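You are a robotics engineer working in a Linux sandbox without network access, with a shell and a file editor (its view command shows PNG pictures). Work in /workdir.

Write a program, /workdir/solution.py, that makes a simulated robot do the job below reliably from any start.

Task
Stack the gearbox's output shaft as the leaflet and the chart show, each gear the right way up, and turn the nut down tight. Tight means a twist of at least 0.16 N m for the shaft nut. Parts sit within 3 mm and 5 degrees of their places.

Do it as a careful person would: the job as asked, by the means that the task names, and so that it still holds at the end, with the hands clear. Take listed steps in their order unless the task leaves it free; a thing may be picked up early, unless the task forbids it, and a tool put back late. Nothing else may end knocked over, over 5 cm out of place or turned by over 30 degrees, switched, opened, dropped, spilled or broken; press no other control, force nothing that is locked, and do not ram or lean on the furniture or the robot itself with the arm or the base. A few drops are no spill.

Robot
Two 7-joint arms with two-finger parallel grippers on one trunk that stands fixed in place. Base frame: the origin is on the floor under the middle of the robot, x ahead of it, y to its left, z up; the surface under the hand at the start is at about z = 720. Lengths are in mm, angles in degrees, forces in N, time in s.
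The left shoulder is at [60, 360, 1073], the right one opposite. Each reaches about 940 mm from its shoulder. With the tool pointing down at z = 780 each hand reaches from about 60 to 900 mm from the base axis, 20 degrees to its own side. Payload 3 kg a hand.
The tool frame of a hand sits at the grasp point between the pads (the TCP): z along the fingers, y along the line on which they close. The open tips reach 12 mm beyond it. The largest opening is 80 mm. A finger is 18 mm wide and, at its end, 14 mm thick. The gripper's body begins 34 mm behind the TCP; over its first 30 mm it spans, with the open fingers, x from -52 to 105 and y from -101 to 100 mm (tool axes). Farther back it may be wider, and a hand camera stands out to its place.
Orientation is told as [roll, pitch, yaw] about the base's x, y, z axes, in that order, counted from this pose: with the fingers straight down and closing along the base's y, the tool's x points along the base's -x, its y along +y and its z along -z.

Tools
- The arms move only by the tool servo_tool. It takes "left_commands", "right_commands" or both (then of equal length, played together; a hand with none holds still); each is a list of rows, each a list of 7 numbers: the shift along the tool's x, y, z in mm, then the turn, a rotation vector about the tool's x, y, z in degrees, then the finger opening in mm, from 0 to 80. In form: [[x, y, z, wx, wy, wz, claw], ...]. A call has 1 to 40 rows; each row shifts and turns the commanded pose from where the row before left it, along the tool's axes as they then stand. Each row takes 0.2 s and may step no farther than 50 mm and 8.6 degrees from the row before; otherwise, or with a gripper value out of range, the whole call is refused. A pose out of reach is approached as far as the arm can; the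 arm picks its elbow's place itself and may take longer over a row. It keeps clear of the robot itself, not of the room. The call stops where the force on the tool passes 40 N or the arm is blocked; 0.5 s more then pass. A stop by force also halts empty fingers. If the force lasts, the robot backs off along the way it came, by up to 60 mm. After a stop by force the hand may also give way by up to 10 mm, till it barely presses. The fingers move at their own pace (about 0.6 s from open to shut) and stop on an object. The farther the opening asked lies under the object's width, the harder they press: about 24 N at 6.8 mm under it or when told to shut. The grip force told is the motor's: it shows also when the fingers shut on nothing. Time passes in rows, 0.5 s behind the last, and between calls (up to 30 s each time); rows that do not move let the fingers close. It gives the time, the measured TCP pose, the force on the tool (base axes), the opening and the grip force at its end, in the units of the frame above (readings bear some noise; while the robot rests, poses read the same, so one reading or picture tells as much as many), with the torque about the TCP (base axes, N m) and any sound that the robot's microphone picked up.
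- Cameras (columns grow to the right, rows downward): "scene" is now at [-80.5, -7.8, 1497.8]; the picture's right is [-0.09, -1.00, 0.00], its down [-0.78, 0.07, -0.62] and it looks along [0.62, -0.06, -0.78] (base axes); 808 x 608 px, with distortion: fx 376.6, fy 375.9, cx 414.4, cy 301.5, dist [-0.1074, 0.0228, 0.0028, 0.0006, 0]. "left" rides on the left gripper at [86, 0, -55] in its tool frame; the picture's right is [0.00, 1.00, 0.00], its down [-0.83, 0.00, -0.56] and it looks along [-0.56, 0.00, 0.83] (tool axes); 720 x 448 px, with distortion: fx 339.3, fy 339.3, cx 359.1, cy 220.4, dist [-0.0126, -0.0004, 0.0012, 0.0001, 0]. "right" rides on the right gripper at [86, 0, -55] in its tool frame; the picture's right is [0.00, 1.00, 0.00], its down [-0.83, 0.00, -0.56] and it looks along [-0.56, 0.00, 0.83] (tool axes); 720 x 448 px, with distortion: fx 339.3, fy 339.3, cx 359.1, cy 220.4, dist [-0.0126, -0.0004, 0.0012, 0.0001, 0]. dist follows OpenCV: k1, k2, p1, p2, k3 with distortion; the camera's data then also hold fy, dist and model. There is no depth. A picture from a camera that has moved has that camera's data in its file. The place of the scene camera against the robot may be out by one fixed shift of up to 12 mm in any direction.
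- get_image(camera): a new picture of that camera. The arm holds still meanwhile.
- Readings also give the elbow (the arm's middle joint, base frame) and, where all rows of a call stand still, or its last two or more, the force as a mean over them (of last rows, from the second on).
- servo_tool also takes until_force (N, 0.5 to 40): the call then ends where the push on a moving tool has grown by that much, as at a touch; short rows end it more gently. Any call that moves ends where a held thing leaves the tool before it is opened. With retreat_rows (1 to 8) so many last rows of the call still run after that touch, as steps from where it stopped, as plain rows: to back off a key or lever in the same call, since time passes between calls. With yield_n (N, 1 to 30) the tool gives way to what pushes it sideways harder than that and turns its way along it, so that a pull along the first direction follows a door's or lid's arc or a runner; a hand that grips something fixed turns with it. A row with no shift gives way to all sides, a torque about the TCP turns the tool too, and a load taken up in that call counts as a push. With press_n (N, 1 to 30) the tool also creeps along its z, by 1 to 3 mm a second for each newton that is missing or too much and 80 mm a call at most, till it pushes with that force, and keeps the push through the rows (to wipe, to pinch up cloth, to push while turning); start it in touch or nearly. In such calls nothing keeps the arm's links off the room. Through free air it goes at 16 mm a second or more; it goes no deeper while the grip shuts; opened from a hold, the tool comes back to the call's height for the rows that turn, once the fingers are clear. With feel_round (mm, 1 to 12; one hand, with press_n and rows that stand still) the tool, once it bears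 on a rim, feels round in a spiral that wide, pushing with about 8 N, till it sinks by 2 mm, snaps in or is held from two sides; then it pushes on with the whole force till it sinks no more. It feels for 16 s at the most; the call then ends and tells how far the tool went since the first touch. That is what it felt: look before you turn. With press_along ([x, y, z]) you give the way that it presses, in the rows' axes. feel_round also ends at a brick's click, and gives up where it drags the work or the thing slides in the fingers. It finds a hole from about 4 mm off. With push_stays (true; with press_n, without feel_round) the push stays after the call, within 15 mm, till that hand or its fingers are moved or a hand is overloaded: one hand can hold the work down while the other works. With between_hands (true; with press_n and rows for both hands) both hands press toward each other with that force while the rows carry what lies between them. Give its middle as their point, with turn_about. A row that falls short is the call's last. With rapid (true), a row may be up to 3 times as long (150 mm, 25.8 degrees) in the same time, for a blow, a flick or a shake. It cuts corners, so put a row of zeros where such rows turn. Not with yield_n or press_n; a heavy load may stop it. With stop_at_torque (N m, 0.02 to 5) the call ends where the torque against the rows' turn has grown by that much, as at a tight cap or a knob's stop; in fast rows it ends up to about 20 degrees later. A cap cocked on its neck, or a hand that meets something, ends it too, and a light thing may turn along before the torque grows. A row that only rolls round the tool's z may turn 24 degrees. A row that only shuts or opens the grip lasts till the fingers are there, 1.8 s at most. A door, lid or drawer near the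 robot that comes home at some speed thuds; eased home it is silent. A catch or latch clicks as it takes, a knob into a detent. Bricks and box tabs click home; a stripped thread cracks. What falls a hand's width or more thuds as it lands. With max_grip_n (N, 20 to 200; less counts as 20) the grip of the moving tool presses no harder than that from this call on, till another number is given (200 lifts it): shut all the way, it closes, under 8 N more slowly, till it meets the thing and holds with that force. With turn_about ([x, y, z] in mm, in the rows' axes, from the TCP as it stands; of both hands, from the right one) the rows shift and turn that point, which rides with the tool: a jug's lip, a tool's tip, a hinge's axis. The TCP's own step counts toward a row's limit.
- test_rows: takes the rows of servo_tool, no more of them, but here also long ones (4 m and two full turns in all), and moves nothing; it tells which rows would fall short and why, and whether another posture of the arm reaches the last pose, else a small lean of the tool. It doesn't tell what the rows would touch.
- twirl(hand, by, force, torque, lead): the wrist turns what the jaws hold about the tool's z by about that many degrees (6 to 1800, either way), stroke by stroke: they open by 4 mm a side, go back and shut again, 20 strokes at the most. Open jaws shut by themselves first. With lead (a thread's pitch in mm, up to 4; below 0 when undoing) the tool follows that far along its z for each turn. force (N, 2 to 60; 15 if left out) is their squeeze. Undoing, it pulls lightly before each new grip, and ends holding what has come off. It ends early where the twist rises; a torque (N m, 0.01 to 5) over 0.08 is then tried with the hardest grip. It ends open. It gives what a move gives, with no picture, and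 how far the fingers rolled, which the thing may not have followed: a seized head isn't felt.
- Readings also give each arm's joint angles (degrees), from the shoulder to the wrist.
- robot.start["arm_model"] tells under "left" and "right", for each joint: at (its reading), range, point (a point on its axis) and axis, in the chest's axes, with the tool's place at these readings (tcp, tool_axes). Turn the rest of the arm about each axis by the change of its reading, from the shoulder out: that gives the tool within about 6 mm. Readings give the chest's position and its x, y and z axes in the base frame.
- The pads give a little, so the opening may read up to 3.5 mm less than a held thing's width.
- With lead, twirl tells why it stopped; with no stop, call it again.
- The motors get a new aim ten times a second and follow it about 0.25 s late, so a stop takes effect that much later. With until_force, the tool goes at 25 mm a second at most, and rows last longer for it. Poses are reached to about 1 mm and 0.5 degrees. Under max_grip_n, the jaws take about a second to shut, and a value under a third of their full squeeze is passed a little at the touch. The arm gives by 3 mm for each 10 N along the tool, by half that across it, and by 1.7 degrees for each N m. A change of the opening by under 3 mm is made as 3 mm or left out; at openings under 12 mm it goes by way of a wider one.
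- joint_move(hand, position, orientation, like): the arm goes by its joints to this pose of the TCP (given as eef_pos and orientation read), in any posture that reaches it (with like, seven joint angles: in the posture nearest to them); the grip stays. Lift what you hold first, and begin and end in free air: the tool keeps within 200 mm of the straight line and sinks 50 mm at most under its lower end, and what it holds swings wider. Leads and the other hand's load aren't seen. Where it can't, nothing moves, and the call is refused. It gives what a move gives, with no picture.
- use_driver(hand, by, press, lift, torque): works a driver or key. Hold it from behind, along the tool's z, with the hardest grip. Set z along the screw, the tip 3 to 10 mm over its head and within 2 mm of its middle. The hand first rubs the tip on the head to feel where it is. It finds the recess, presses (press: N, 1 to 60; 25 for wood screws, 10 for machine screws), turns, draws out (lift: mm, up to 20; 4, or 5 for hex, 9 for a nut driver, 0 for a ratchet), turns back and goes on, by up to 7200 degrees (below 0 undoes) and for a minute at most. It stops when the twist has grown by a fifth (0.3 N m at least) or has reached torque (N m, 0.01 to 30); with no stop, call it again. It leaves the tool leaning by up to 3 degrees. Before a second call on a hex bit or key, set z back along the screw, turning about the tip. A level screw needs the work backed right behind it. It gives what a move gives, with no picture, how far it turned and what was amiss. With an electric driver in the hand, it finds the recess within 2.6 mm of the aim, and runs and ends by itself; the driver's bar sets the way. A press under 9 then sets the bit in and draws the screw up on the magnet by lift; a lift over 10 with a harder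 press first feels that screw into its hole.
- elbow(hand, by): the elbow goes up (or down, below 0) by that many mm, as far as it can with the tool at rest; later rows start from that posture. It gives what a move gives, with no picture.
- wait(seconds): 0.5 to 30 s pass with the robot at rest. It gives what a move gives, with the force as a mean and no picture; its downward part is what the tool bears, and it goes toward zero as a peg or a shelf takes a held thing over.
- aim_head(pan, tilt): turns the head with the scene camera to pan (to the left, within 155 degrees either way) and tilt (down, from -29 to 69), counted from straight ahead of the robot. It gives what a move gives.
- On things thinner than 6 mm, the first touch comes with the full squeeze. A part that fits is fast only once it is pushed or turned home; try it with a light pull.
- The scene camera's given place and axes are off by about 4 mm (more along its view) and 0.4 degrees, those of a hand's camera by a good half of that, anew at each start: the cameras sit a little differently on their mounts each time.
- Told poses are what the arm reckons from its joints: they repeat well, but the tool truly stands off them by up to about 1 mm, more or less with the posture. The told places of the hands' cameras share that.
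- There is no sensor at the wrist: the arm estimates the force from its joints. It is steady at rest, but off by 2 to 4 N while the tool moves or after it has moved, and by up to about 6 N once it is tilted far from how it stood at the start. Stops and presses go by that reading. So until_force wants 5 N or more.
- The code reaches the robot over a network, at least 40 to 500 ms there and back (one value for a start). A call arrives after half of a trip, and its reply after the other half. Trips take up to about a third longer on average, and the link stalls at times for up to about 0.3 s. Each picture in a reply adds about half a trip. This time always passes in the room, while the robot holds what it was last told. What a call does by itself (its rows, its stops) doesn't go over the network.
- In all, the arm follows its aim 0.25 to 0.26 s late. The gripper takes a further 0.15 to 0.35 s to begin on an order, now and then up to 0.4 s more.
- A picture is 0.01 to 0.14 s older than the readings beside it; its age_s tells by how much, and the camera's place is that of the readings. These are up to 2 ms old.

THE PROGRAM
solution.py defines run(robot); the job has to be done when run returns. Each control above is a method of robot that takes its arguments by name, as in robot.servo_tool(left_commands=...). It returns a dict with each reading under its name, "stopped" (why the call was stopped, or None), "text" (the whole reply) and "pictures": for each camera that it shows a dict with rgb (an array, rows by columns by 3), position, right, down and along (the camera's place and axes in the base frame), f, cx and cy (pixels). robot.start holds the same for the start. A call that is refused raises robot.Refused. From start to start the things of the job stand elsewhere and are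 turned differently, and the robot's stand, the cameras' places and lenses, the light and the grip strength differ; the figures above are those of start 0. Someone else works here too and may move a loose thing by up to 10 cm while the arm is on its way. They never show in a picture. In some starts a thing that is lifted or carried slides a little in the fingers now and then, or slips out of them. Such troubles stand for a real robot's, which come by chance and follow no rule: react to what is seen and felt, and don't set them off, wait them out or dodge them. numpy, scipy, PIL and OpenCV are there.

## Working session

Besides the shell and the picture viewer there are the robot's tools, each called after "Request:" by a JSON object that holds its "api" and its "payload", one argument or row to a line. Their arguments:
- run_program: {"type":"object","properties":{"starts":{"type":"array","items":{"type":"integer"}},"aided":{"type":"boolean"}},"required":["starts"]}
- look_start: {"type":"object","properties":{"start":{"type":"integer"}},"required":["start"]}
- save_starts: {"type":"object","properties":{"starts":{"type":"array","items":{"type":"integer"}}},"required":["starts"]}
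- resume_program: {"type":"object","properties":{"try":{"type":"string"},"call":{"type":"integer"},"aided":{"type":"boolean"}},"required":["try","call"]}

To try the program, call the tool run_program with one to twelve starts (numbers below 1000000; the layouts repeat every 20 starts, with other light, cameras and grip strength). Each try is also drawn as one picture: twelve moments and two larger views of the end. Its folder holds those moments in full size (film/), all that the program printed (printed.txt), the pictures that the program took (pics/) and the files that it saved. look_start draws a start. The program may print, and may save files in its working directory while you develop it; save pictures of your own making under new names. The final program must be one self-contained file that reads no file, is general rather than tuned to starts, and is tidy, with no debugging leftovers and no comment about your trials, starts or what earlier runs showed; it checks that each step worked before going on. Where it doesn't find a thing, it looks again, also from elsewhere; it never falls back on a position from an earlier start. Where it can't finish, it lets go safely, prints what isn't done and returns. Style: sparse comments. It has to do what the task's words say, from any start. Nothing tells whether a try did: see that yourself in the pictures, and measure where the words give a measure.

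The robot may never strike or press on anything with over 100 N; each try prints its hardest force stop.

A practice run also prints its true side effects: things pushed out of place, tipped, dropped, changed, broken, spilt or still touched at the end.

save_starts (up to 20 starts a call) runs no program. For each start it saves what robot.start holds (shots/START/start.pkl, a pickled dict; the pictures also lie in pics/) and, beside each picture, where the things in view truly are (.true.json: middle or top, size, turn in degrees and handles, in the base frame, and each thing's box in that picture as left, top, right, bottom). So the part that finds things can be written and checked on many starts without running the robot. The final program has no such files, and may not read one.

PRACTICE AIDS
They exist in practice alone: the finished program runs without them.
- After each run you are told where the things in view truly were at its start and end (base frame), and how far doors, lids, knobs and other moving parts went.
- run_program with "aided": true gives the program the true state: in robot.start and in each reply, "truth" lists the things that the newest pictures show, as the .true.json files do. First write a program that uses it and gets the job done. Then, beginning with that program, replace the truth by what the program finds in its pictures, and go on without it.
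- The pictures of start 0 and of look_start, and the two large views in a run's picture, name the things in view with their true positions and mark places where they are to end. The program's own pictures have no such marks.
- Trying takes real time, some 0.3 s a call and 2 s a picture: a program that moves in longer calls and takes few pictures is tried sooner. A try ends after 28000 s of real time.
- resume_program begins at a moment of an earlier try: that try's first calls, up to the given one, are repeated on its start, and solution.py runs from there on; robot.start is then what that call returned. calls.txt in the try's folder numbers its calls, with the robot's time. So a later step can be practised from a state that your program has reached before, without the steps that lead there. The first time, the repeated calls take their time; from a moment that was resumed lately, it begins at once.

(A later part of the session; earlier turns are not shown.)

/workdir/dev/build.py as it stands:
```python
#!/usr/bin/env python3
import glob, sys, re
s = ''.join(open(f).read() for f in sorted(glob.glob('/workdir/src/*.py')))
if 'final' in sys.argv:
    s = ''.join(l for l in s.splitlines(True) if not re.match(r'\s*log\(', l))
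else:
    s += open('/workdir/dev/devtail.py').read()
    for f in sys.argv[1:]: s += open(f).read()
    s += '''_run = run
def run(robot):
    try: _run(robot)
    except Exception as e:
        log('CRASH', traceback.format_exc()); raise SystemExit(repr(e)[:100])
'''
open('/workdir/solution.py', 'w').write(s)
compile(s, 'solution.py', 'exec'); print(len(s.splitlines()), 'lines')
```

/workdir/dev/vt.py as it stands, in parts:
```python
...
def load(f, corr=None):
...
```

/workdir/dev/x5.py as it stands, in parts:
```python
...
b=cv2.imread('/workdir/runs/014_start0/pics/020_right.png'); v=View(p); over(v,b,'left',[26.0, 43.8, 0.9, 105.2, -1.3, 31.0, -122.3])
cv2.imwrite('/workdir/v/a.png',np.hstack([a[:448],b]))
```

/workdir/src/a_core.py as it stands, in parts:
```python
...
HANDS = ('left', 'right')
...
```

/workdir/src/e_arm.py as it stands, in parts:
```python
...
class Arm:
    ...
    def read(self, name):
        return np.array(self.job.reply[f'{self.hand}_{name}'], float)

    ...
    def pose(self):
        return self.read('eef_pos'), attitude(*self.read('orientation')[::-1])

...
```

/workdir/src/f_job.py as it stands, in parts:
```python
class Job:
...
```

Request:
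{"api": "run_program", "payload": {
  "starts": [200,201,203,205,206,210,211,213,214,215,217,219]
}}

```text
start 200: the program ran to its end; ended at 1034 s after 518 calls; force stops 0; side effects: none; picture: runs/034_start200/film.png
truly, at the start (base frame, mm): large ball bearing middle [391.0, 72.0, 728.0], turned -147.0 degrees; thrust washer middle [691.0, -267.0, 735.0], turned -72.0 degrees; needle bearing middle [446.0, -93.0, 734.0], turned 102.0 degrees; first gear middle [536.0, -305.0, 734.0], turned -171.0 degrees; brass synchro ring middle [697.0, 224.0, 737.0], turned -80.0 degrees; synchro hub middle [605.0, 115.0, 728.0], turned 155.0 degrees; shift sleeve middle [542.0, -439.0, 730.0], turned 165.0 degrees; brass synchro ring middle [681.0, 317.0, 737.0], turned -80.0 degrees; needle bearing middle [572.0, -88.0, 734.0], turned -71.0 degrees; second gear middle [507.0, 319.0, 734.0], turned -106.0 degrees; thrust washer middle [666.0, 406.0, 735.0], turned -80.0 degrees; third gear middle [496.0, 150.0, 731.0], turned -14.0 degrees; spacer ring middle [702.0, -361.0, 726.0], turned 92.0 degrees; fourth gear middle [645.0, -78.0, 730.0], turned -106.0 degrees; small ball bearing middle [373.0, -357.0, 727.0], turned 100.0 degrees; nut washer middle [664.0, -186.0, 734.0], turned -72.0 degrees
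truly, at the end (base frame, mm): large ball bearing middle [545.0, 0.0, 756.0], turned -146.0 degrees; first gear middle [545.0, 0.0, 782.0], turned -174.0 degrees; shift sleeve middle [545.0, 0.0, 804.0], turned 166.0 degrees; second gear middle [544.0, -1.0, 827.0], turned -109.0 degrees; thrust washer middle [545.0, 0.0, 844.0], turned 0.0 degrees; third gear middle [545.0, 0.0, 856.0], turned 0.0 degrees; spacer ring middle [545.0, 0.0, 873.0], turned 135.0 degrees; fourth gear middle [545.0, 0.0, 889.0], turned -107.0 degrees; small ball bearing middle [545.0, 0.0, 905.0], turned 98.0 degrees; nut washer middle [545.0, -1.0, 914.0], turned -4.0 degrees; shaft nut middle [545.0, 0.0, 922.0], turned -112.0 degrees

start 201: the program ran to its end; ended at 815 s after 466 calls; force stops 0; side effects: none; picture: runs/034_start201/film.png
truly, at the start (base frame, mm): large ball bearing middle [385.0, 104.0, 728.0], turned 55.0 degrees; thrust washer middle [541.0, -54.0, 735.0], turned -83.0 degrees; needle bearing middle [427.0, 227.0, 734.0], turned -134.0 degrees; first gear middle [489.0, -167.0, 734.0], turned -82.0 degrees; brass synchro ring middle [612.0, 359.0, 737.0], turned -90.0 degrees; synchro hub middle [401.0, 620.0, 728.0], turned -159.0 degrees; shift sleeve middle [455.0, -293.0, 730.0], turned -15.0 degrees; brass synchro ring middle [613.0, 454.0, 737.0], turned -90.0 degrees; needle bearing middle [532.0, 465.0, 734.0], turned -155.0 degrees; second gear middle [323.0, 401.0, 734.0], turned 58.0 degrees; thrust washer middle [614.0, 544.0, 735.0], turned -90.0 degrees; third gear middle [438.0, 367.0, 731.0], turned 34.0 degrees; spacer ring middle [335.0, -275.0, 726.0], turned -175.0 degrees; fourth gear middle [429.0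, -49.0, 730.0], turned -13.0 degrees; small ball bearing middle [332.0, 11.0, 727.0], turned -91.0 degrees; nut washer middle [531.0, 31.0, 734.0], turned -83.0 degrees
truly, at the end (base frame, mm): large ball bearing middle [495.0, 150.0, 756.0], turned 52.0 degrees; first gear middle [495.0, 149.0, 782.0], turned -80.0 degrees; shift sleeve middle [494.0, 150.0, 804.0], turned -17.0 degrees; second gear middle [495.0, 151.0, 827.0], turned 58.0 degrees; third gear middle [495.0, 150.0, 856.0], turned 34.0 degrees; fourth gear middle [495.0, 150.0, 889.0], turned -13.0 degrees; small ball bearing middle [495.0, 150.0, 906.0], turned -91.0 degrees; nut washer middle [495.0, 150.0, 914.0], turned 170.0 degrees; shaft nut middle [495.0, 150.0, 924.0], turned -150.0 degrees; ribbed board middle [613.0, 452.0, 726.0], turned -90.0 degrees

start 203: the program ran to its end; ended at 1002 s after 482 calls; force stops 0; side effects: none; picture: runs/034_start203/film.png
truly, at the start (base frame, mm): large ball bearing middle [509.0, 303.0, 728.0], turned 50.0 degrees; thrust washer middle [681.0, -334.0, 735.0], turned -106.0 degrees; needle bearing middle [385.0, -37.0, 734.0], turned 164.0 degrees; first gear middle [536.0, -327.0, 734.0], turned -84.0 degrees; brass synchro ring middle [663.0, 177.0, 737.0], turned -102.0 degrees; synchro hub middle [635.0, -92.0, 728.0], turned 92.0 degrees; shift sleeve middle [480.0, -496.0, 730.0], turned -83.0 degrees; brass synchro ring middle [683.0, 270.0, 737.0], turned -102.0 degrees; needle bearing middle [586.0, 85.0, 734.0], turned 129.0 degrees; second gear middle [469.0, 185.0, 734.0], turned 114.0 degrees; thrust washer middle [702.0, 358.0, 735.0], turned -102.0 degrees; third gear middle [469.0,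 60.0, 731.0], turned 135.0 degrees; spacer ring middle [556.0, -142.0, 726.0], turned 51.0 degrees; fourth gear middle [461.0, -174.0, 730.0], turned 87.0 degrees; small ball bearing middle [368.0, -376.0, 727.0], turned -62.0 degrees; nut washer middle [705.0, -253.0, 734.0], turned -106.0 degrees
truly, at the end (base frame, mm): large ball bearing middle [545.0, -50.0, 756.0], turned 51.0 degrees; first gear middle [545.0, -50.0, 782.0], turned -80.0 degrees; shift sleeve middle [545.0, -50.0, 804.0], turned -82.0 degrees; brass synchro ring middle [546.0, -49.0, 816.0], turned -151.0 degrees; second gear middle [545.0, -50.0, 827.0], turned 113.0 degrees; thrust washer middle [545.0, -50.0, 844.0], turned -141.0 degrees; third gear middle [545.0, -50.0, 856.0], turned 149.0 degrees; fourth gear middle [545.0, -50.0, 889.0], turned 86.0 degrees; small ball bearing middle [545.0, -50.0, 906.0], turned -63.0 degrees; nut washer middle [546.0, -50.0, 914.0], turned -92.0 degrees; shaft nut middle [545.0, -50.0, 922.0], turned 80.0 degrees

start 205: the program ran to its end; ended at 873 s after 499 calls; force stops 0; side effects: none; picture: runs/034_start205/film.png
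truly, at the start (base frame, mm): large ball bearing middle [472.0, 432.0, 728.0], turned -121.0 degrees; thrust washer middle [599.0, -309.0, 735.0], turned -87.0 degrees; needle bearing middle [307.0, -123.0, 734.0], turned -123.0 degrees; first gear middle [407.0, -306.0, 734.0], turned -172.0 degrees; brass synchro ring middle [559.0, 72.0, 737.0], turned -91.0 degrees; synchro hub middle [274.0, 129.0, 728.0], turned -100.0 degrees; shift sleeve middle [486.0, -437.0, 730.0], turned 130.0 degrees; brass synchro ring middle [561.0, 167.0, 737.0], turned -91.0 degrees; needle bearing middle [308.0, 269.0, 734.0], turned -159.0 degrees; second gear middle [391.0, 200.0, 734.0], turned -11.0 degrees; thrust washer middle [562.0, 257.0, 735.0], turned -91.0 degrees; third gear middle [373.0, 59.0, 731.0], turned -144.0 degrees; spacer ring middle [502.0, -172.0, 726.0], turned -45.0 degrees; fourth gear middle [392.0, -157.0, 730.0], turned 67.0 degrees; small ball bearing middle [292.0, -395.0, 727.0], turned 102.0 degrees; nut washer middle [594.0, -224.0, 734.0], turned -87.0 degrees
truly, at the end (base frame, mm): large ball bearing middle [445.0, -50.0, 756.0], turned -122.0 degrees; first gear middle [445.0, -50.0, 782.0], turned -171.0 degrees; shift sleeve middle [445.0, -50.0, 804.0], turned 132.0 degrees; second gear middle [444.0, -50.0, 827.0], turned -9.0 degrees; thrust washer middle [445.0, -50.0, 844.0], turned -40.0 degrees; third gear middle [445.0, -50.0, 856.0], turned -129.0 degrees; spacer ring middle [445.0, -50.0, 873.0], turned -31.0 degrees; fourth gear middle [445.0, -50.0, 889.0], turned -9.0 degrees; small ball bearing middle [445.0, -50.0, 906.0], turned 102.0 degrees; nut washer middle [445.0, -50.0, 914.0], turned -92.0 degrees; shaft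 nut middle [445.0, -50.0, 922.0], turned -156.0 degrees

start 206: the program ran to its end; ended at 1086 s after 498 calls; force stops 0; side effects: none; picture: runs/034_start206/film.png
truly, at the start (base frame, mm): large ball bearing middle [514.0, 434.0, 728.0], turned 53.0 degrees; thrust washer middle [675.0, -282.0, 735.0], turned -97.0 degrees; needle bearing middle [491.0, -265.0, 734.0], turned -113.0 degrees; first gear middle [453.0, -131.0, 734.0], turned 32.0 degrees; brass synchro ring middle [660.0, 215.0, 737.0], turned -102.0 degrees; synchro hub middle [432.0, -6.0, 728.0], turned -137.0 degrees; shift sleeve middle [516.0, -357.0, 730.0], turned -72.0 degrees; brass synchro ring middle [679.0, 308.0, 737.0], turned -102.0 degrees; needle bearing middle [395.0, 437.0, 734.0], turned -119.0 degrees; second gear middle [416.0, 283.0, 734.0], turned -41.0 degrees; thrust washer middle [697.0, 397.0, 735.0], turned -102.0 degrees; third gear middle [449.0, 139.0, 731.0], turned 146.0 degrees; spacer ring middle [589.0, -224.0, 726.0], turned -82.0 degrees; fourth gear middle [687.0, -55.0, 730.0], turned 96.0 degrees; small ball bearing middle [403.0, -403.0, 727.0], turned 85.0 degrees; nut washer middle [685.0, -198.0, 734.0], turned -97.0 degrees
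truly, at the end (base frame, mm): large ball bearing middle [545.0, 50.0, 756.0], turned 160.0 degrees; first gear middle [545.0, 50.0, 782.0], turned 31.0 degrees; shift sleeve middle [545.0, 50.0, 804.0], turned -68.0 degrees; second gear middle [545.0, 50.0, 827.0], turned -41.0 degrees; thrust washer middle [545.0, 50.0, 844.0], turned -139.0 degrees; third gear middle [545.0, 50.0, 856.0], turned 144.0 degrees; spacer ring middle [545.0, 50.0, 873.0], turned -82.0 degrees; fourth gear middle [545.0, 50.0, 889.0], turned 95.0 degrees; small ball bearing middle [545.0, 50.0, 906.0], turned 84.0 degrees; nut washer middle [545.0, 50.0, 914.0], turned 177.0 degrees; shaft nut middle [545.0, 50.0, 922.0], turned -33.0 degrees
Setback after 0 parts: the large bearing has been moved.

start 210: the program ran to its end; ended at 1129 s after 590 calls; force stops 0; side effects: none; picture: runs/034_start210/film.png
truly, at the start (base frame, mm): large ball bearing middle [546.0, 436.0, 728.0], turned -24.0 degrees; thrust washer middle [785.0, -297.0, 735.0], turned -98.0 degrees; needle bearing middle [601.0, -348.0, 734.0], turned 65.0 degrees; first gear middle [642.0, -235.0, 734.0], turned 106.0 degrees; brass synchro ring middle [754.0, 144.0, 737.0], turned -92.0 degrees; synchro hub middle [544.0, -113.0, 728.0], turned -12.0 degrees; shift sleeve middle [518.0, -224.0, 730.0], turned -158.0 degrees; brass synchro ring middle [756.0, 239.0, 737.0], turned -92.0 degrees; needle bearing middle [500.0, -14.0, 734.0], turned 51.0 degrees; second gear middle [597.0, 282.0, 734.0], turned -76.0 degrees; thrust washer middle [759.0, 329.0, 735.0], turned -92.0 degrees; third gear middle [730.0, 42.0, 731.0], turned 55.0 degrees; spacer ring middle [747.0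, -65.0, 726.0], turned 171.0 degrees; fourth gear middle [638.0, -121.0, 730.0], turned 134.0 degrees; small ball bearing middle [475.0, -392.0, 727.0], turned 84.0 degrees; nut washer middle [797.0, -213.0, 734.0], turned -98.0 degrees
truly, at the end (base frame, mm): large ball bearing middle [645.0, 0.0, 756.0], turned -22.0 degrees; first gear middle [645.0, -1.0, 782.0], turned 111.0 degrees; brass synchro ring middle [645.0, -1.0, 793.0], turned 0.0 degrees; shift sleeve middle [645.0, 0.0, 804.0], turned -159.0 degrees; brass synchro ring middle [645.0, -1.0, 817.0], turned 18.0 degrees; second gear middle [645.0, -1.0, 827.0], turned -73.0 degrees; third gear middle [645.0, 0.0, 856.0], turned 174.0 degrees; fourth gear middle [645.0, 0.0, 889.0], turned 43.0 degrees; small ball bearing middle [645.0, 0.0, 906.0], turned 83.0 degrees; nut washer middle [645.0, 0.0, 914.0], turned -96.0 degrees; shaft nut middle [645.0, 0.0, 922.0], turned -93.0 degrees
Setback after 2 parts: the needle bearing is not where it was.
Setback after 7 parts: stopped (left hand): the held thing left the tool.
Setback after 16 parts: the nut is out of reach.

start 211: the program ran to its end; ended at 1266 s after 583 calls; force stops 0; side effects: none; picture: runs/034_start211/film.png
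truly, at the start (base frame, mm): large ball bearing middle [510.0, 549.0, 728.0], turned -148.0 degrees; thrust washer middle [615.0, -135.0, 735.0], turned -90.0 degrees; needle bearing middle [602.0, 37.0, 734.0], turned -151.0 degrees; first gear middle [469.0, -66.0, 734.0], turned -79.0 degrees; brass synchro ring middle [631.0, 305.0, 737.0], turned -91.0 degrees; synchro hub middle [627.0, 212.0, 728.0], turned -74.0 degrees; shift sleeve middle [610.0, -244.0, 730.0], turned 46.0 degrees; brass synchro ring middle [632.0, 400.0, 737.0], turned -91.0 degrees; needle bearing middle [369.0, 389.0, 734.0], turned -58.0 degrees; second gear middle [397.0, 268.0, 734.0], turned 89.0 degrees; thrust washer middle [633.0, 490.0, 735.0], turned -91.0 degrees; third gear middle [513.0, 301.0, 731.0], turned -113.0 degrees; spacer ring middle [338.0, -29.0, 726.0], turned -97.0 degrees; fourth gear middle [410.0, 69.0, 730.0], turned -172.0 degrees; small ball bearing middle [396.0, 180.0, 727.0], turned 113.0 degrees; nut washer middle [615.0, -50.0, 734.0], turned -90.0 degrees
truly, at the end (base frame, mm): large ball bearing middle [495.0, 150.0, 756.0], turned -145.0 degrees; first gear middle [496.0, 150.0, 782.0], turned -81.0 degrees; shift sleeve middle [495.0, 149.0, 804.0], turned -1.0 degrees; second gear middle [495.0, 150.0, 827.0], turned 89.0 degrees; third gear middle [495.0, 150.0, 856.0], turned -145.0 degrees; fourth gear middle [495.0, 150.0, 889.0], turned 143.0 degrees; small ball bearing middle [495.0, 150.0, 905.0], turned 82.0 degrees; nut washer middle [495.0, 150.0, 914.0], turned 177.0 degrees; shaft nut middle [495.0, 150.0, 922.0], turned -167.0 degrees; ribbed board middle [632.0, 396.0, 726.0], turned -91.0 degrees
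Setback after 2 parts: the needle bearing is not where it was.
Setback after 3 parts: the first gear is not in the fingers.
Setback after 5 parts: stopped in row 4 (right hand): the held thing left the tool.

start 213: the program ran to its end; ended at 896 s after 499 calls; force stops 0; side effects: none; picture: runs/034_start213/film.png
truly, at the start (base frame, mm): large ball bearing middle [687.0, 77.0, 728.0], turned 5.0 degrees; thrust washer middle [666.0, -96.0, 735.0], turned -88.0 degrees; needle bearing middle [759.0, 236.0, 734.0], turned 2.0 degrees; first gear middle [562.0, -186.0, 734.0], turned 6.0 degrees; brass synchro ring middle [658.0, 322.0, 737.0], turned -124.0 degrees; synchro hub middle [451.0, 267.0, 728.0], turned 2.0 degrees; shift sleeve middle [429.0, 26.0, 730.0], turned 70.0 degrees; brass synchro ring middle [710.0, 401.0, 737.0], turned -124.0 degrees; needle bearing middle [567.0, 421.0, 734.0], turned -170.0 degrees; second gear middle [474.0, 360.0, 734.0], turned 174.0 degrees; thrust washer middle [760.0, 476.0, 735.0], turned -124.0 degrees; third gear middle [532.0, 258.0, 731.0], turned 4.0 degrees; spacer ring middle [454.0, 126.0, 726.0], turned -128.0 degrees; fourth gear middle [530.0, -36.0, 730.0], turned -63.0 degrees; small ball bearing middle [441.0, -161.0, 727.0], turned 146.0 degrees; nut washer middle [663.0, -11.0, 734.0], turned -88.0 degrees
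truly, at the end (base frame, mm): large ball bearing middle [595.0, 100.0, 756.0], turned 4.0 degrees; first gear middle [596.0, 100.0, 782.0], turned 4.0 degrees; shift sleeve middle [596.0, 100.0, 804.0], turned 69.0 degrees; second gear middle [595.0, 100.0, 827.0], turned 173.0 degrees; thrust washer middle [595.0, 100.0, 844.0], turned -152.0 degrees; third gear middle [595.0, 100.0, 856.0], turned 4.0 degrees; spacer ring middle [595.0, 100.0, 873.0], turned -129.0 degrees; fourth gear middle [595.0, 100.0, 889.0], turned -79.0 degrees; small ball bearing middle [595.0, 100.0, 906.0], turned 145.0 degrees; nut washer middle [595.0, 99.0, 914.0], turned 158.0 degrees; shaft nut middle [595.0, 100.0, 922.0], turned 15.0 degrees

start 214: the program ran to its end; ended at 944 s after 544 calls; force stops 0; side effects: none; picture: runs/034_start214/film.png
truly, at the start (base frame, mm): large ball bearing middle [484.0, 303.0, 728.0], turned 48.0 degrees; thrust washer middle [567.0, -259.0, 735.0], turned -97.0 degrees; needle bearing middle [402.0, 128.0, 734.0], turned 55.0 degrees; first gear middle [413.0, -162.0, 734.0], turned 4.0 degrees; brass synchro ring middle [606.0, 239.0, 737.0], turned -89.0 degrees; synchro hub middle [406.0, -2.0, 728.0], turned -161.0 degrees; shift sleeve middle [592.0, -396.0, 730.0], turned -18.0 degrees; brass synchro ring middle [604.0, 334.0, 737.0], turned -89.0 degrees; needle bearing middle [513.0, 419.0, 734.0], turned 179.0 degrees; second gear middle [359.0, 252.0, 734.0], turned -70.0 degrees; thrust washer middle [603.0, 424.0, 735.0], turned -89.0 degrees; third gear middle [593.0, 122.0, 731.0], turned -144.0 degrees; spacer ring middle [330.0, -213.0, 726.0], turned 165.0 degrees; fourth gear middle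 [531.0, -59.0, 730.0], turned -174.0 degrees; small ball bearing middle [387.0, -344.0, 727.0], turned 128.0 degrees; nut washer middle [577.0, -174.0, 734.0], turned -97.0 degrees
truly, at the end (base frame, mm): large ball bearing middle [495.0, 50.0, 756.0], turned 149.0 degrees; first gear middle [496.0, 50.0, 782.0], turned 4.0 degrees; shift sleeve middle [495.0, 50.0, 804.0], turned -20.0 degrees; second gear middle [495.0, 50.0, 827.0], turned -66.0 degrees; thrust washer middle [495.0, 50.0, 844.0], turned -140.0 degrees; third gear middle [495.0, 50.0, 856.0], turned 5.0 degrees; spacer ring middle [495.0, 50.0, 873.0], turned 166.0 degrees; fourth gear middle [495.0, 50.0, 889.0], turned 66.0 degrees; small ball bearing middle [495.0, 50.0, 906.0], turned 128.0 degrees; nut washer middle [495.0, 50.0, 914.0], turned 177.0 degrees; shaft nut middle [495.0, 50.0, 924.0], turned 90.0 degrees; ribbed board middle [604.0, 332.0, 726.0], turned -89.0 degrees
Setback after 0 parts: stopped in row 6 (left hand): the held thing left the tool.
Setback after 11 parts: the third gear has been moved.

start 215: the program ran to its end; ended at 1040 s after 613 calls; force stops 0; side effects: none; picture: runs/034_start215/film.png
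truly, at the start (base frame, mm): large ball bearing middle [493.0, 419.0, 728.0], turned 141.0 degrees; thrust washer middle [592.0, -314.0, 735.0], turned -96.0 degrees; needle bearing middle [309.0, -108.0, 734.0], turned -39.0 degrees; first gear middle [494.0, -345.0, 734.0], turned -88.0 degrees; brass synchro ring middle [644.0, 112.0, 737.0], turned -89.0 degrees; synchro hub middle [361.0, 25.0, 728.0], turned 130.0 degrees; shift sleeve middle [518.0, -450.0, 730.0], turned -9.0 degrees; brass synchro ring middle [642.0, 207.0, 737.0], turned -89.0 degrees; needle bearing middle [359.0, 239.0, 734.0], turned 10.0 degrees; second gear middle [440.0, 243.0, 734.0], turned 91.0 degrees; thrust washer middle [641.0, 297.0, 735.0], turned -89.0 degrees; third gear middle [475.0, 103.0, 731.0], turned 60.0 degrees; spacer ring middle [392.0, -84.0, 726.0], turned -146.0 degrees; fourth gear middle [462.0, -238.0, 730.0], turned -142.0 degrees; small ball bearing middle [337.0, -475.0, 727.0], turned 45.0 degrees; nut washer middle [600.0, -229.0, 734.0], turned -96.0 degrees
truly, at the end (base frame, mm): large ball bearing middle [495.0, -50.0, 756.0], turned 136.0 degrees; first gear middle [495.0, -50.0, 782.0], turned -90.0 degrees; shift sleeve middle [496.0, -50.0, 804.0], turned 102.0 degrees; second gear middle [495.0, -50.0, 827.0], turned 89.0 degrees; third gear middle [495.0, -50.0, 856.0], turned 89.0 degrees; fourth gear middle [495.0, -50.0, 889.0], turned 44.0 degrees; small ball bearing middle [495.0, -50.0, 906.0], turned 44.0 degrees; nut washer middle [495.0, -50.0, 914.0], turned -23.0 degrees; shaft nut middle [495.0, -50.0, 922.0], turned 74.0 degrees
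Setback after 6 parts: the sleeve has been moved.
Setback after 13 parts: stopped in row 5 (right hand): the held thing left the tool.
Setback after 13 parts: the fourth gear is not in the fingers.
While backing off: it found no way there; nothing moved.
While backing off: it found no way there; nothing moved.
While backing off: it found no way there; nothing moved.
Setback after 13 parts: stopped in row 3 (right hand): the held thing left the tool.
Setback after 15 parts: stopped (right hand): the held thing left the tool.

start 217: the program ran to its end; ended at 1148 s after 547 calls; force stops 0; side effects: none; picture: runs/034_start217/film.png
truly, at the start (base frame, mm): large ball bearing middle [593.0, 463.0, 728.0], turned -48.0 degrees; thrust washer middle [706.0, -89.0, 735.0], turned -105.0 degrees; needle bearing middle [454.0, 140.0, 734.0], turned -86.0 degrees; first gear middle [577.0, -101.0, 734.0], turned -108.0 degrees; brass synchro ring middle [707.0, 340.0, 737.0], turned -91.0 degrees; synchro hub middle [679.0, 91.0, 728.0], turned -38.0 degrees; shift sleeve middle [633.0, -304.0, 730.0], turned -38.0 degrees; brass synchro ring middle [708.0, 435.0, 737.0], turned -91.0 degrees; needle bearing middle [485.0, 506.0, 734.0], turned 54.0 degrees; second gear middle [442.0, 409.0, 734.0], turned 67.0 degrees; thrust washer middle [710.0, 525.0, 735.0], turned -91.0 degrees; third gear middle [599.0, 335.0, 731.0], turned 6.0 degrees; spacer ring middle [519.0, 175.0, 726.0], turned 16.0 degrees; fourth gear middle [451.0, -57.0, 730.0], turned 154.0 degrees; small ball bearing middle [446.0, -337.0, 727.0], turned -170.0 degrees; nut washer middle [728.0, -7.0, 734.0], turned -105.0 degrees
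truly, at the end (base frame, mm): large ball bearing middle [595.0, 150.0, 756.0], turned 64.0 degrees; first gear middle [595.0, 150.0, 782.0], turned -109.0 degrees; shift sleeve middle [596.0, 150.0, 804.0], turned -37.0 degrees; second gear middle [594.0, 150.0, 827.0], turned 68.0 degrees; thrust washer middle [595.0, 149.0, 844.0], turned -36.0 degrees; third gear middle [595.0, 150.0, 856.0], turned 6.0 degrees; spacer ring middle [595.0, 150.0, 873.0], turned 15.0 degrees; fourth gear middle [595.0, 150.0, 889.0], turned 153.0 degrees; small ball bearing middle [595.0, 150.0, 906.0], turned -171.0 degrees; nut washer middle [595.0, 150.0, 914.0], turned -95.0 degrees; shaft nut middle [595.0, 150.0, 922.0], turned -107.0 degrees
Setback after 0 parts: stopped in row 6 (left hand): the held thing left the tool.

start 219: the program ran to its end; ended at 863 s after 470 calls; force stops 0; side effects: none; picture: runs/034_start219/film.png
truly, at the start (base frame, mm): large ball bearing middle [679.0, -70.0, 728.0], turned -35.0 degrees; thrust washer middle [604.0, -313.0, 735.0], turned -100.0 degrees; needle bearing middle [431.0, 56.0, 734.0], turned 51.0 degrees; first gear middle [443.0, -253.0, 734.0], turned -82.0 degrees; brass synchro ring middle [596.0, 238.0, 737.0], turned -98.0 degrees; synchro hub middle [451.0, 441.0, 728.0], turned -64.0 degrees; shift sleeve middle [590.0, -433.0, 730.0], turned -137.0 degrees; brass synchro ring middle [610.0, 332.0, 737.0], turned -98.0 degrees; needle bearing middle [490.0, 362.0, 734.0], turned 173.0 degrees; second gear middle [421.0, 254.0, 734.0], turned -101.0 degrees; thrust washer middle [622.0, 421.0, 735.0], turned -98.0 degrees; third gear middle [635.0, 71.0, 731.0], turned 112.0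 degrees; spacer ring middle [376.0, -409.0, 726.0], turned 118.0 degrees; fourth gear middle [576.0, -102.0, 730.0], turned -31.0 degrees; small ball bearing middle [435.0, -69.0, 727.0], turned 101.0 degrees; nut washer middle [619.0, -230.0, 734.0], turned -100.0 degrees
truly, at the end (base frame, mm): large ball bearing middle [545.0, 0.0, 756.0], turned -32.0 degrees; first gear middle [545.0, 1.0, 782.0], turned -84.0 degrees; shift sleeve middle [545.0, 0.0, 804.0], turned -139.0 degrees; second gear middle [545.0, 1.0, 827.0], turned -104.0 degrees; thrust washer middle [545.0, 0.0, 844.0], turned -179.0 degrees; third gear middle [545.0, 0.0, 856.0], turned -143.0 degrees; fourth gear middle [545.0, 0.0, 889.0], turned -151.0 degrees; small ball bearing middle [545.0, 0.0, 906.0], turned 70.0 degrees; nut washer middle [545.0, 0.0, 914.0], turned 178.0 degrees; shaft nut middle [545.0, 0.0, 922.0], turned 76.0 degrees; ribbed board middle [609.0, 330.0, 726.0], turned -98.0 degrees
```

```bash
cd /workdir; cp solution.py dev/final_034.py; ls runs/034_start215 runs/034_start215/film; ls runs/034_start215/pics | tail -5; ls runs/034_start215/pics | wc -l; cat runs/034_start215/pics/$(ls runs/034_start215/pics | grep json | tail -1)
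```

```text
runs/034_start215:
calls.txt
film
film.png
pics
printed.txt
solution.py

runs/034_start215/film:
00_0s.png
01_34s.png
02_82s.png
03_118s.png
04_170s.png
05_236s.png
06_333s.png
07_464s.png
08_639s.png
09_750s.png
10_898s.png
11_1040s.png
637_right.png
642_right.json
642_right.png
646_right.json
646_right.png
296
{"position": [484.4, -135.0, 988.3], "right": [-0.9929, 0.1191, 0.0011], "down": [0.0991, 0.8213, 0.5618], "along": [0.0661, 0.558, -0.8273], "f": 339.3, "cx": 359.1, "cy": 220.4, "fy": 339.3, "dist": [-0.0126, -0.0004, 0.0012, 0.0001, 0], "model": "radial", "age_s": 0.03}
```

View /workdir/runs/034_start215/film.png

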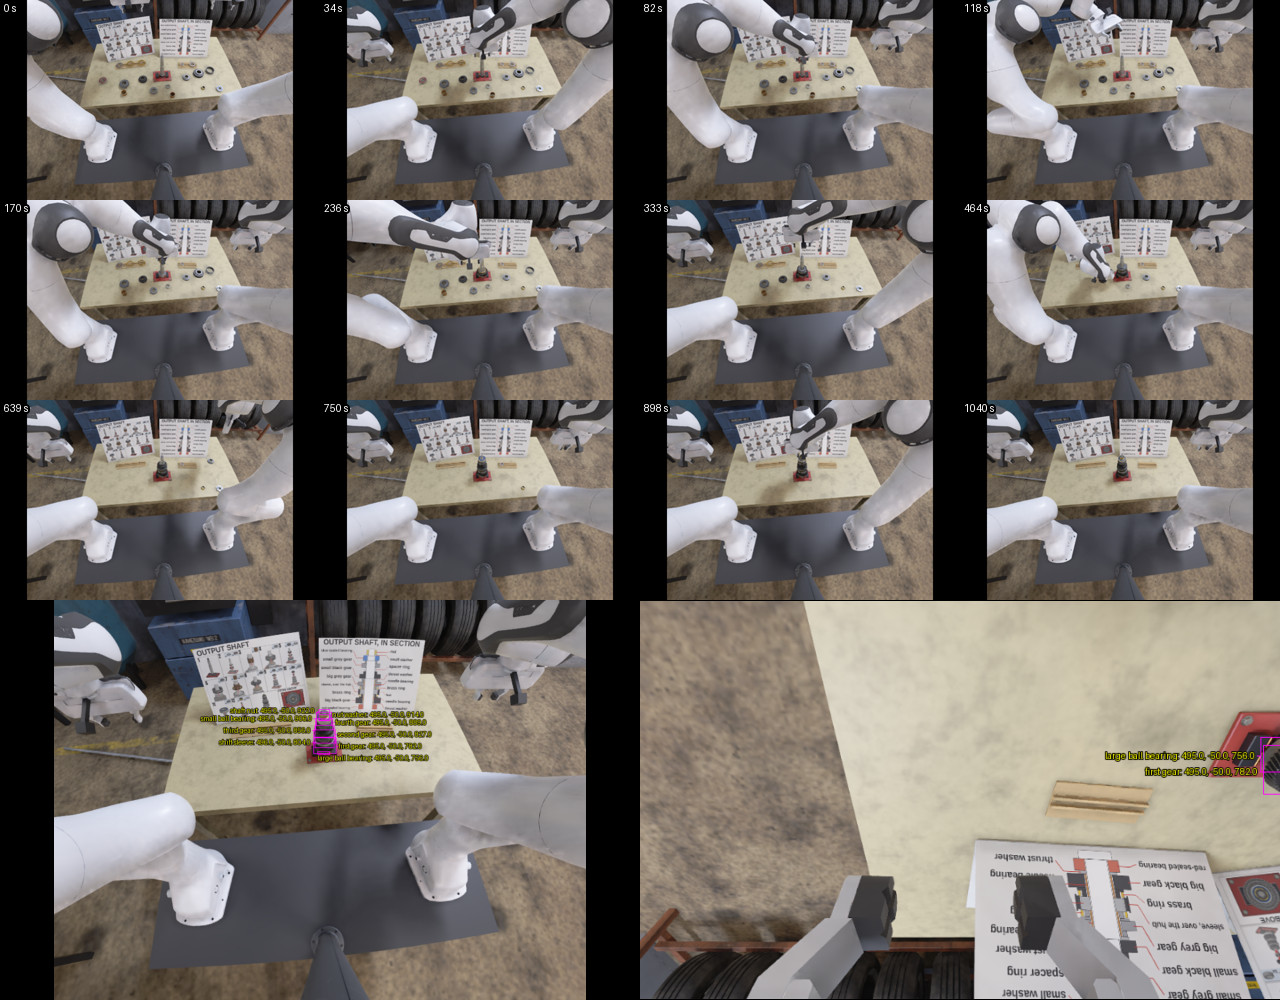

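```bash
cd /workdir && cat > dev/mont.py <<'E'
# usage: mont.py COLS run:start:index(-1 last)[:x,y,z,half] ...   crops of the program's own pictures
import sys, glob, json, cv2, numpy as np
def pics(run, st): return sorted(glob.glob(f'/workdir/runs/{int(run):03d}_start{st}/pics/*.png'), key=lambda f: int(f.split('/')[-1].split('_')[0]))
def crop(f, P=None, half=70, size=300):
    im = cv2.imread(f); c = json.load(open(f[:-3] + 'json'))
    if P is None: t = cv2.resize(im, (size * 8 // 5, size), interpolation=cv2.INTER_AREA)
    else:
        d = np.array(P) - c['position']; z = d @ c['along']; u, v = c['cx'] + c['f'] * d @ c['right'] / z, c['cy'] + c['f'] * d @ c['down'] / z; s = size / (2 * half * c['f'] / z)
        t = cv2.warpAffine(im, np.array([[-s, 0, size / 2 + s * u], [0, -s, size / 2 + s * v]]), (size, size), flags=cv2.INTER_CUBIC)
    cv2.putText(t, f.split('/')[-3][9:] + ':' + f.split('/')[-1][:-4], (2, 12), 0, 0.45, (0, 255, 255), 1); return t
def save(ts, cols):
    ts += [0 * ts[0]] * (-len(ts) % cols); cv2.imwrite('/workdir/v/a.png', np.vstack([np.hstack(ts[i:i + cols]) for i in range(0, len(ts), cols)]))
def centre(run, st):
    c = json.load(open(pics(run, st)[-1][:-3] + 'json')); a = np.array(c['along'][:2]); return np.array(c['position'][:2]) + 86 * a / np.linalg.norm(a)
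def over(run, st):
    C = centre(run, st); out = []
    for f in pics(run, st):
        c = json.load(open(f[:-3] + 'json')); p = np.array(c['position'])
        if abs(p[2] - 958) < 6 and np.linalg.norm(p[:2] - C - [-86, 0]) < 12: out.append(f)
    return out
E
python3 - <<'E'
exec(open('/workdir/dev/mont.py').read())
S = [200, 201, 203, 205, 206, 210, 211, 213, 214, 215, 217, 219]
ts = [crop(pics(34, s)[-1], [*centre(34, s), 880], 65, 260) for s in S]
ts += [crop(f, [*centre(34, 211), 800], 60, 260) for f in over(34, 211)[4:10]]
save(ts, 6)
E
```

```text
(no output)
```

View /workdir/v/a.png

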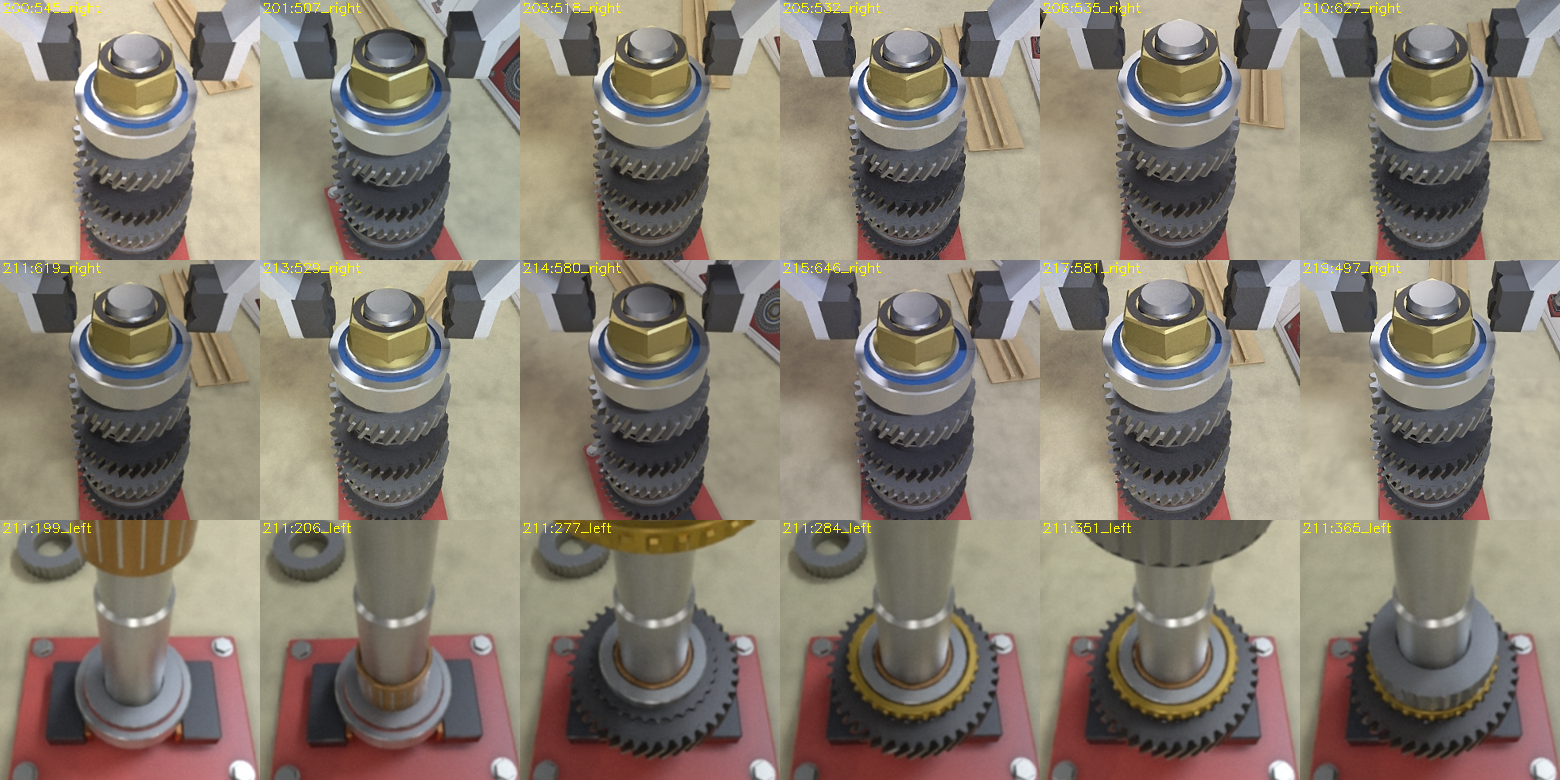

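```bash
cd /workdir && python3 - <<'E'
exec(open('/workdir/dev/mont.py').read())
calls = {int(l.split()[0]): l.split()[1:] for l in open('runs/034_start215/calls.txt') if l[0].isdigit()}
print(' '.join(f"{k}:{v[0]}{v[2][0]}" for k, v in calls.items() if 520 < float(v[0]) < 720))
fs = [f for f in pics(34, 215) if 405 < int(f.split('/')[-1].split('_')[0]) < 530]
print([f.split('/')[-1] for f in fs])
fs = [f for f in fs if json.load(open(f[:-3] + 'json'))['position'][2] < 1050]
save([crop(f, size=200) for f in fs], 5)
E
```

```text
370:520.4s 371:521.2s 372:522.7s 373:523.6s 374:524.4s 375:525.4s 376:526.1s 377:527.3s 378:529.2j 379:532.4j 380:532.4g 381:534.5j 382:534.5g 383:536.0j 384:536.1g 385:537.6j 386:539.2s 387:541.5j 388:541.6g 389:543.0j 390:543.1g 391:544.8j 392:544.8g 393:553.3j 394:554.9s 395:554.9g 396:559.1s 397:560.6j 398:562.2s 399:562.2g 400:565.7s 401:565.7g 402:567.3s 403:569.0s 404:570.0s 405:571.5s 406:575.0j 407:578.8j 408:580.3s 409:580.4g 410:581.6s 411:583.8s 412:585.5s 413:586.7s 414:589.5j 415:591.1s 416:592.7s 417:598.2j 418:599.6s 419:602.2j 420:602.2g 421:603.7j 422:603.7g 423:606.0j 424:606.0g 425:607.4j 426:608.6s 427:610.8j 428:610.9g 429:612.5j 430:612.5g 431:614.2j 432:614.2g 433:621.0j 434:622.6s 435:622.6g 436:627.4s 437:627.4g 438:628.7s 439:630.4s 440:631.5s 441:632.3s 442:633.5s 443:636.0s 444:636.8s 445:637.8s 446:638.5s 447:639.5s 448:641.5j 449:644.7j 450:644.7g 451:646.8j 452:646.8g 453:648.3j 454:648.4g 455:649.8j 456:651.1s 457:653.3j 458:653.4g 459:654.9j 460:654.9g 461:656.4j 462:656.5g 463:662.1j 464:663.6s 465:663.7g 466:668.1s 467:668.2g 468:669.4s 469:670.5s 470:671.7s 471:673.3s 472:676.0j 473:677.6s 474:677.6g 475:679.1s 476:682.1s 477:683.3s 478:683.3g 479:685.2s 480:687.8j 481:690.4s 482:690.4g 483:694.8s 484:694.8g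 485:696.3s 486:697.9s 487:699.1s 488:701.4s 489:704.8j 490:705.6s 491:705.7g 492:707.6s 493:708.4s 494:711.4s 495:712.5s 496:713.3s 497:714.9s 498:716.0s 499:717.2s 500:718.4s 501:719.5s
['407_right.png', '409_right.png', '424_left.png', '426_left.png', '428_left.png', '432_right.png', '434_right.png', '437_right.png', '440_right.png', '444_right.png', '446_right.png', '455_left.png', '469_left.png', '471_left.png', '474_left.png', '478_right.png', '480_right.png', '482_right.png', '485_right.png', '487_right.png', '501_left.png', '503_left.png', '505_left.png', '509_right.png', '511_right.png', '513_right.png', '516_right.png', '518_right.png', '526_right.png']
```

View /workdir/v/a.png

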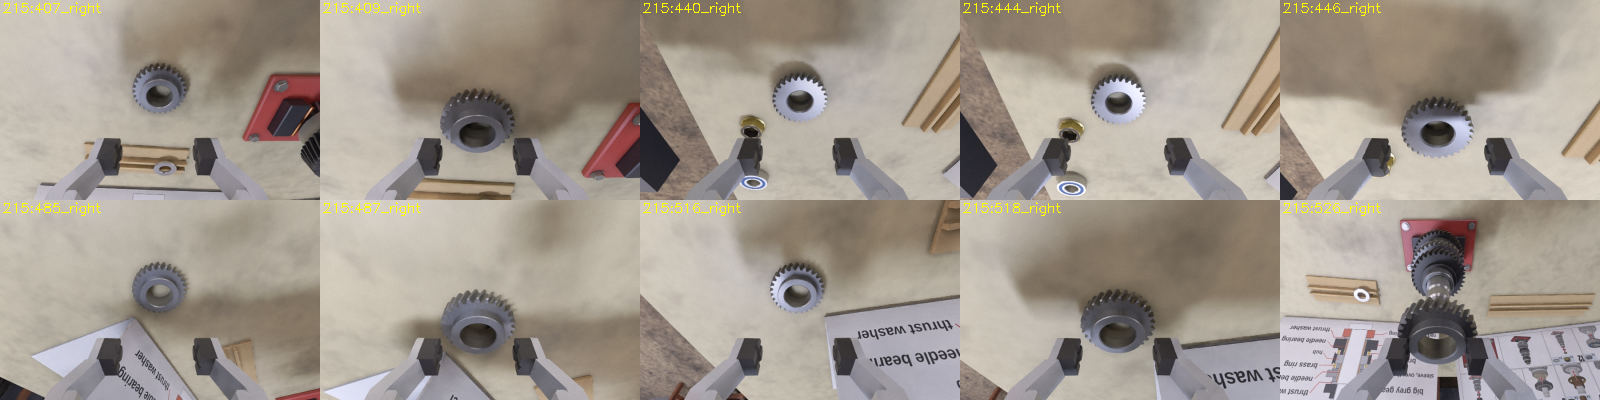

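```bash
cd /workdir && cat > dev/x7.py <<'E'

def run(robot):
    robot.start.setdefault('pictures', {})
    for h in HANDS + ('scene',):
        r = robot.get_image(camera=h); robot.start['pictures'][h] = r['pictures'][h]
        print([t for t in r.get('truth') or [] if 'fourth' in t['name']])
    j = Job(robot)
    for arm in j.arms: print(arm.pose[0], arm.read('orientation'), arm.read('joint angles').round(), arm.read('opening'), arm.read('force'))
E
python3 dev/build.py dev/x7.py
```

```text
1569 lines
```

Request:
{"api": "resume_program", "payload": {
  "try": "034_start215",
  "call": 412,
  "aided": true
}}

```text
start 215: the program ran to its end; ended at 586 s after 3 calls; force stops 0; side effects: w fourth is still touched; picture: runs/035_start215/film.png
truly, at the start (base frame, mm): large ball bearing middle [493.0, 419.0, 728.0], turned 141.0 degrees; thrust washer middle [592.0, -314.0, 735.0], turned -96.0 degrees; needle bearing middle [309.0, -108.0, 734.0], turned -39.0 degrees; first gear middle [494.0, -345.0, 734.0], turned -88.0 degrees; brass synchro ring middle [644.0, 112.0, 737.0], turned -89.0 degrees; synchro hub middle [361.0, 25.0, 728.0], turned 130.0 degrees; shift sleeve middle [518.0, -450.0, 730.0], turned -9.0 degrees; brass synchro ring middle [642.0, 207.0, 737.0], turned -89.0 degrees; needle bearing middle [359.0, 239.0, 734.0], turned 10.0 degrees; second gear middle [440.0, 243.0, 734.0], turned 91.0 degrees; thrust washer middle [641.0, 297.0, 735.0], turned -89.0 degrees; third gear middle [475.0, 103.0, 731.0], turned 60.0 degrees; spacer ring middle [392.0, -84.0, 726.0], turned -146.0 degrees; fourth gear middle [462.0, -238.0, 730.0], turned -142.0 degrees; small ball bearing middle [337.0, -475.0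, 727.0], turned 45.0 degrees; nut washer middle [600.0, -229.0, 734.0], turned -96.0 degrees
truly, at the end (base frame, mm): large ball bearing middle [495.0, -50.0, 756.0], turned 136.0 degrees; first gear middle [495.0, -50.0, 782.0], turned -90.0 degrees; shift sleeve middle [496.0, -50.0, 804.0], turned 102.0 degrees; second gear middle [495.0, -50.0, 827.0], turned 90.0 degrees; third gear middle [495.0, -50.0, 856.0], turned 90.0 degrees; spacer ring middle [495.0, -50.0, 873.0], turned -160.0 degrees; fourth gear middle [442.0, 17.0, 1122.0], turned 3.0 degrees; small ball bearing middle [337.0, -475.0, 727.0], turned 45.0 degrees; nut washer middle [600.0, -229.0, 734.0], turned -96.0 degrees; shaft nut middle [355.0, -350.0, 726.0], turned 164.0 degrees
[{'name': 'fourth gear', 'centre': [442.0, 17.0, 1122.0], 'size': [57.0, 57.0, 20.0], 'yaw': 3.0, 'tilt': 94, 'foot_top_z': [1086.0, 1159.0]}]
[{'name': 'fourth gear', 'centre': [442.0, 17.0, 1122.0], 'size': [57.0, 57.0, 20.0], 'yaw': 3.0, 'tilt': 94, 'foot_top_z': [1086.0, 1159.0]}]
[{'name': 'fourth gear', 'centre': [442.0, 17.0, 1122.0], 'size': [57.0, 57.0, 20.0], 'yaw': 3.0, 'tilt': 94, 'foot_top_z': [1086.0, 1159.0]}]
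[ 457.1   32.2 1136.9] [-78.6  44.8  -0.7] [ 39. -10. -20. 139.  88.  74.   7.] 19.0 [5.6 2.2 5.1]
[ 448.4   -0.5 1128.7] [ -89.4   44.9 -179.4] [ 30. -10.  -5. 143. 107.  71.  89.] 55.9 [ -6.4  -3.8 -11.3]
```

```bash
cd /workdir && python3 - <<'E'
exec(open('/workdir/dev/mont.py').read())
fs = ['/workdir/runs/034_start215/pics/446_right.png', '/workdir/runs/034_start215/pics/455_left.png'] + [f for f in pics(35, 215) if 'scene' not in f][-2:]
print(fs)
save([crop(f, size=448) for f in fs], 2)
E
```

```text
['/workdir/runs/034_start215/pics/446_right.png', '/workdir/runs/034_start215/pics/455_left.png', '/workdir/runs/035_start215/pics/460_left.png', '/workdir/runs/035_start215/pics/461_right.png']
```

View /workdir/v/a.png

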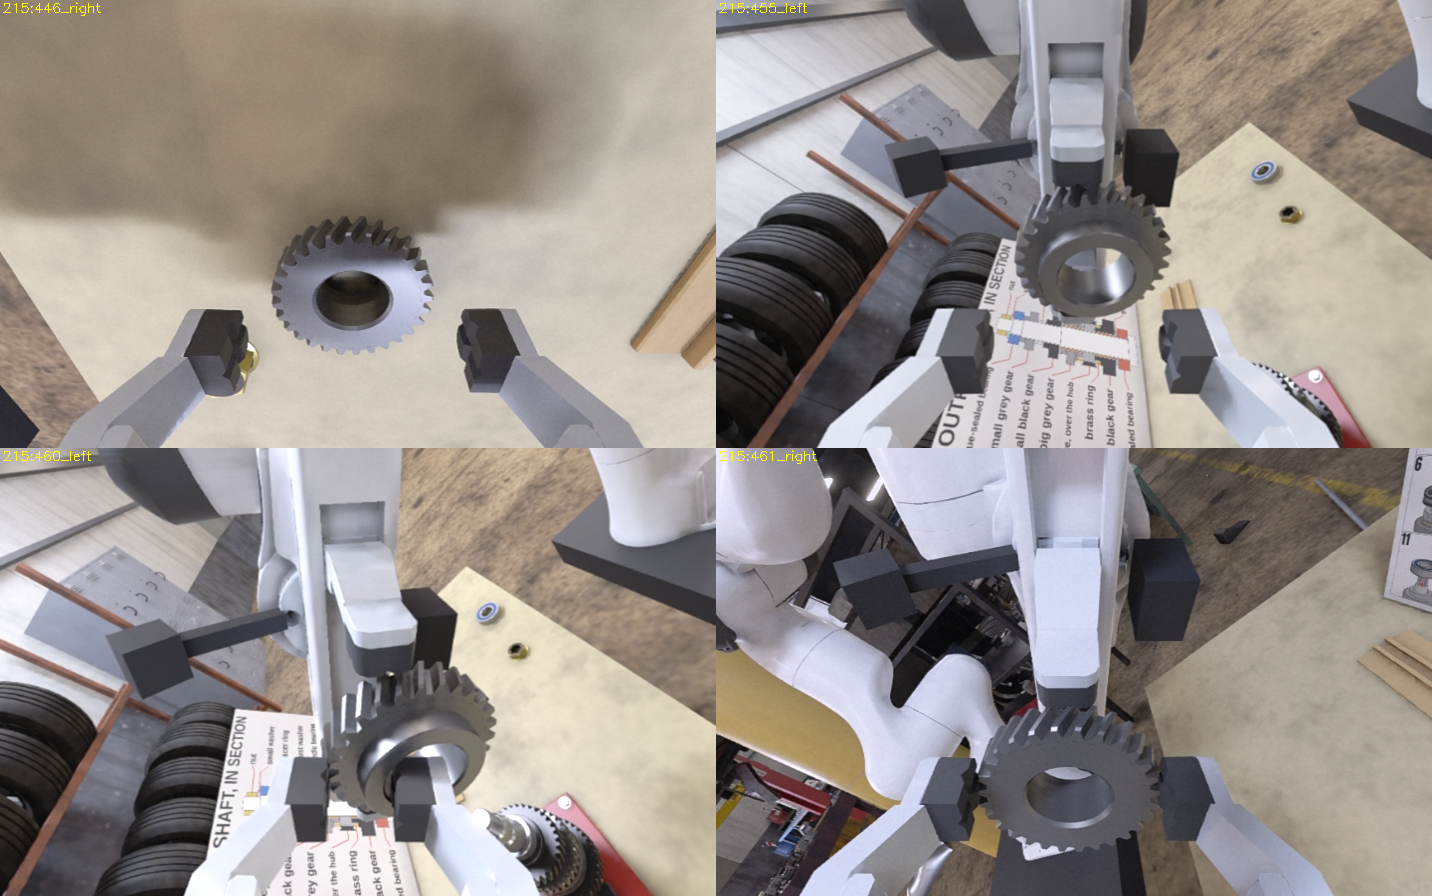

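```bash
cd /workdir && python3 - <<'E'
exec(open('/workdir/dev/mont.py').read())
fs = pics(34, 210)[-34:]
fs = [f for f in fs if json.load(open(f[:-3] + 'json'))['position'][2] < 930]
for f in fs: print(f[-14:], json.load(open(f[:-3] + 'json'))['position'])
save([crop(f, size=240) for f in fs], 4)
E
for s in 021_start70 028_start70 020_start30; do grep -h "plan nut \[" runs/$s/log.txt; done
```

```text
/492_right.png [386.9, -385.5, 864.3]
/495_right.png [389.0, -390.2, 805.7]
/521_right.png [712.4, -207.7, 864.1]
/524_right.png [712.1, -205.8, 814.2]
/542_right.png [622.1, -402.6, 864.0]
/546_right.png [602.0, -388.7, 824.4]
/550_right.png [620.4, -404.0, 864.4]
/555_right.png [603.9, -388.5, 827.2]
/595_right.png [690.5, -359.2, 864.5]
/597_right.png [693.5, -358.8, 805.5]
[714 v101] plan nut [  51.68 -444.2 ] right -0.89 [  0.   0. -27.] [ -8.  46.   0. 103.   0.  31.  19.]grep: runs/021_start70/log.txt: No such file or directory
```

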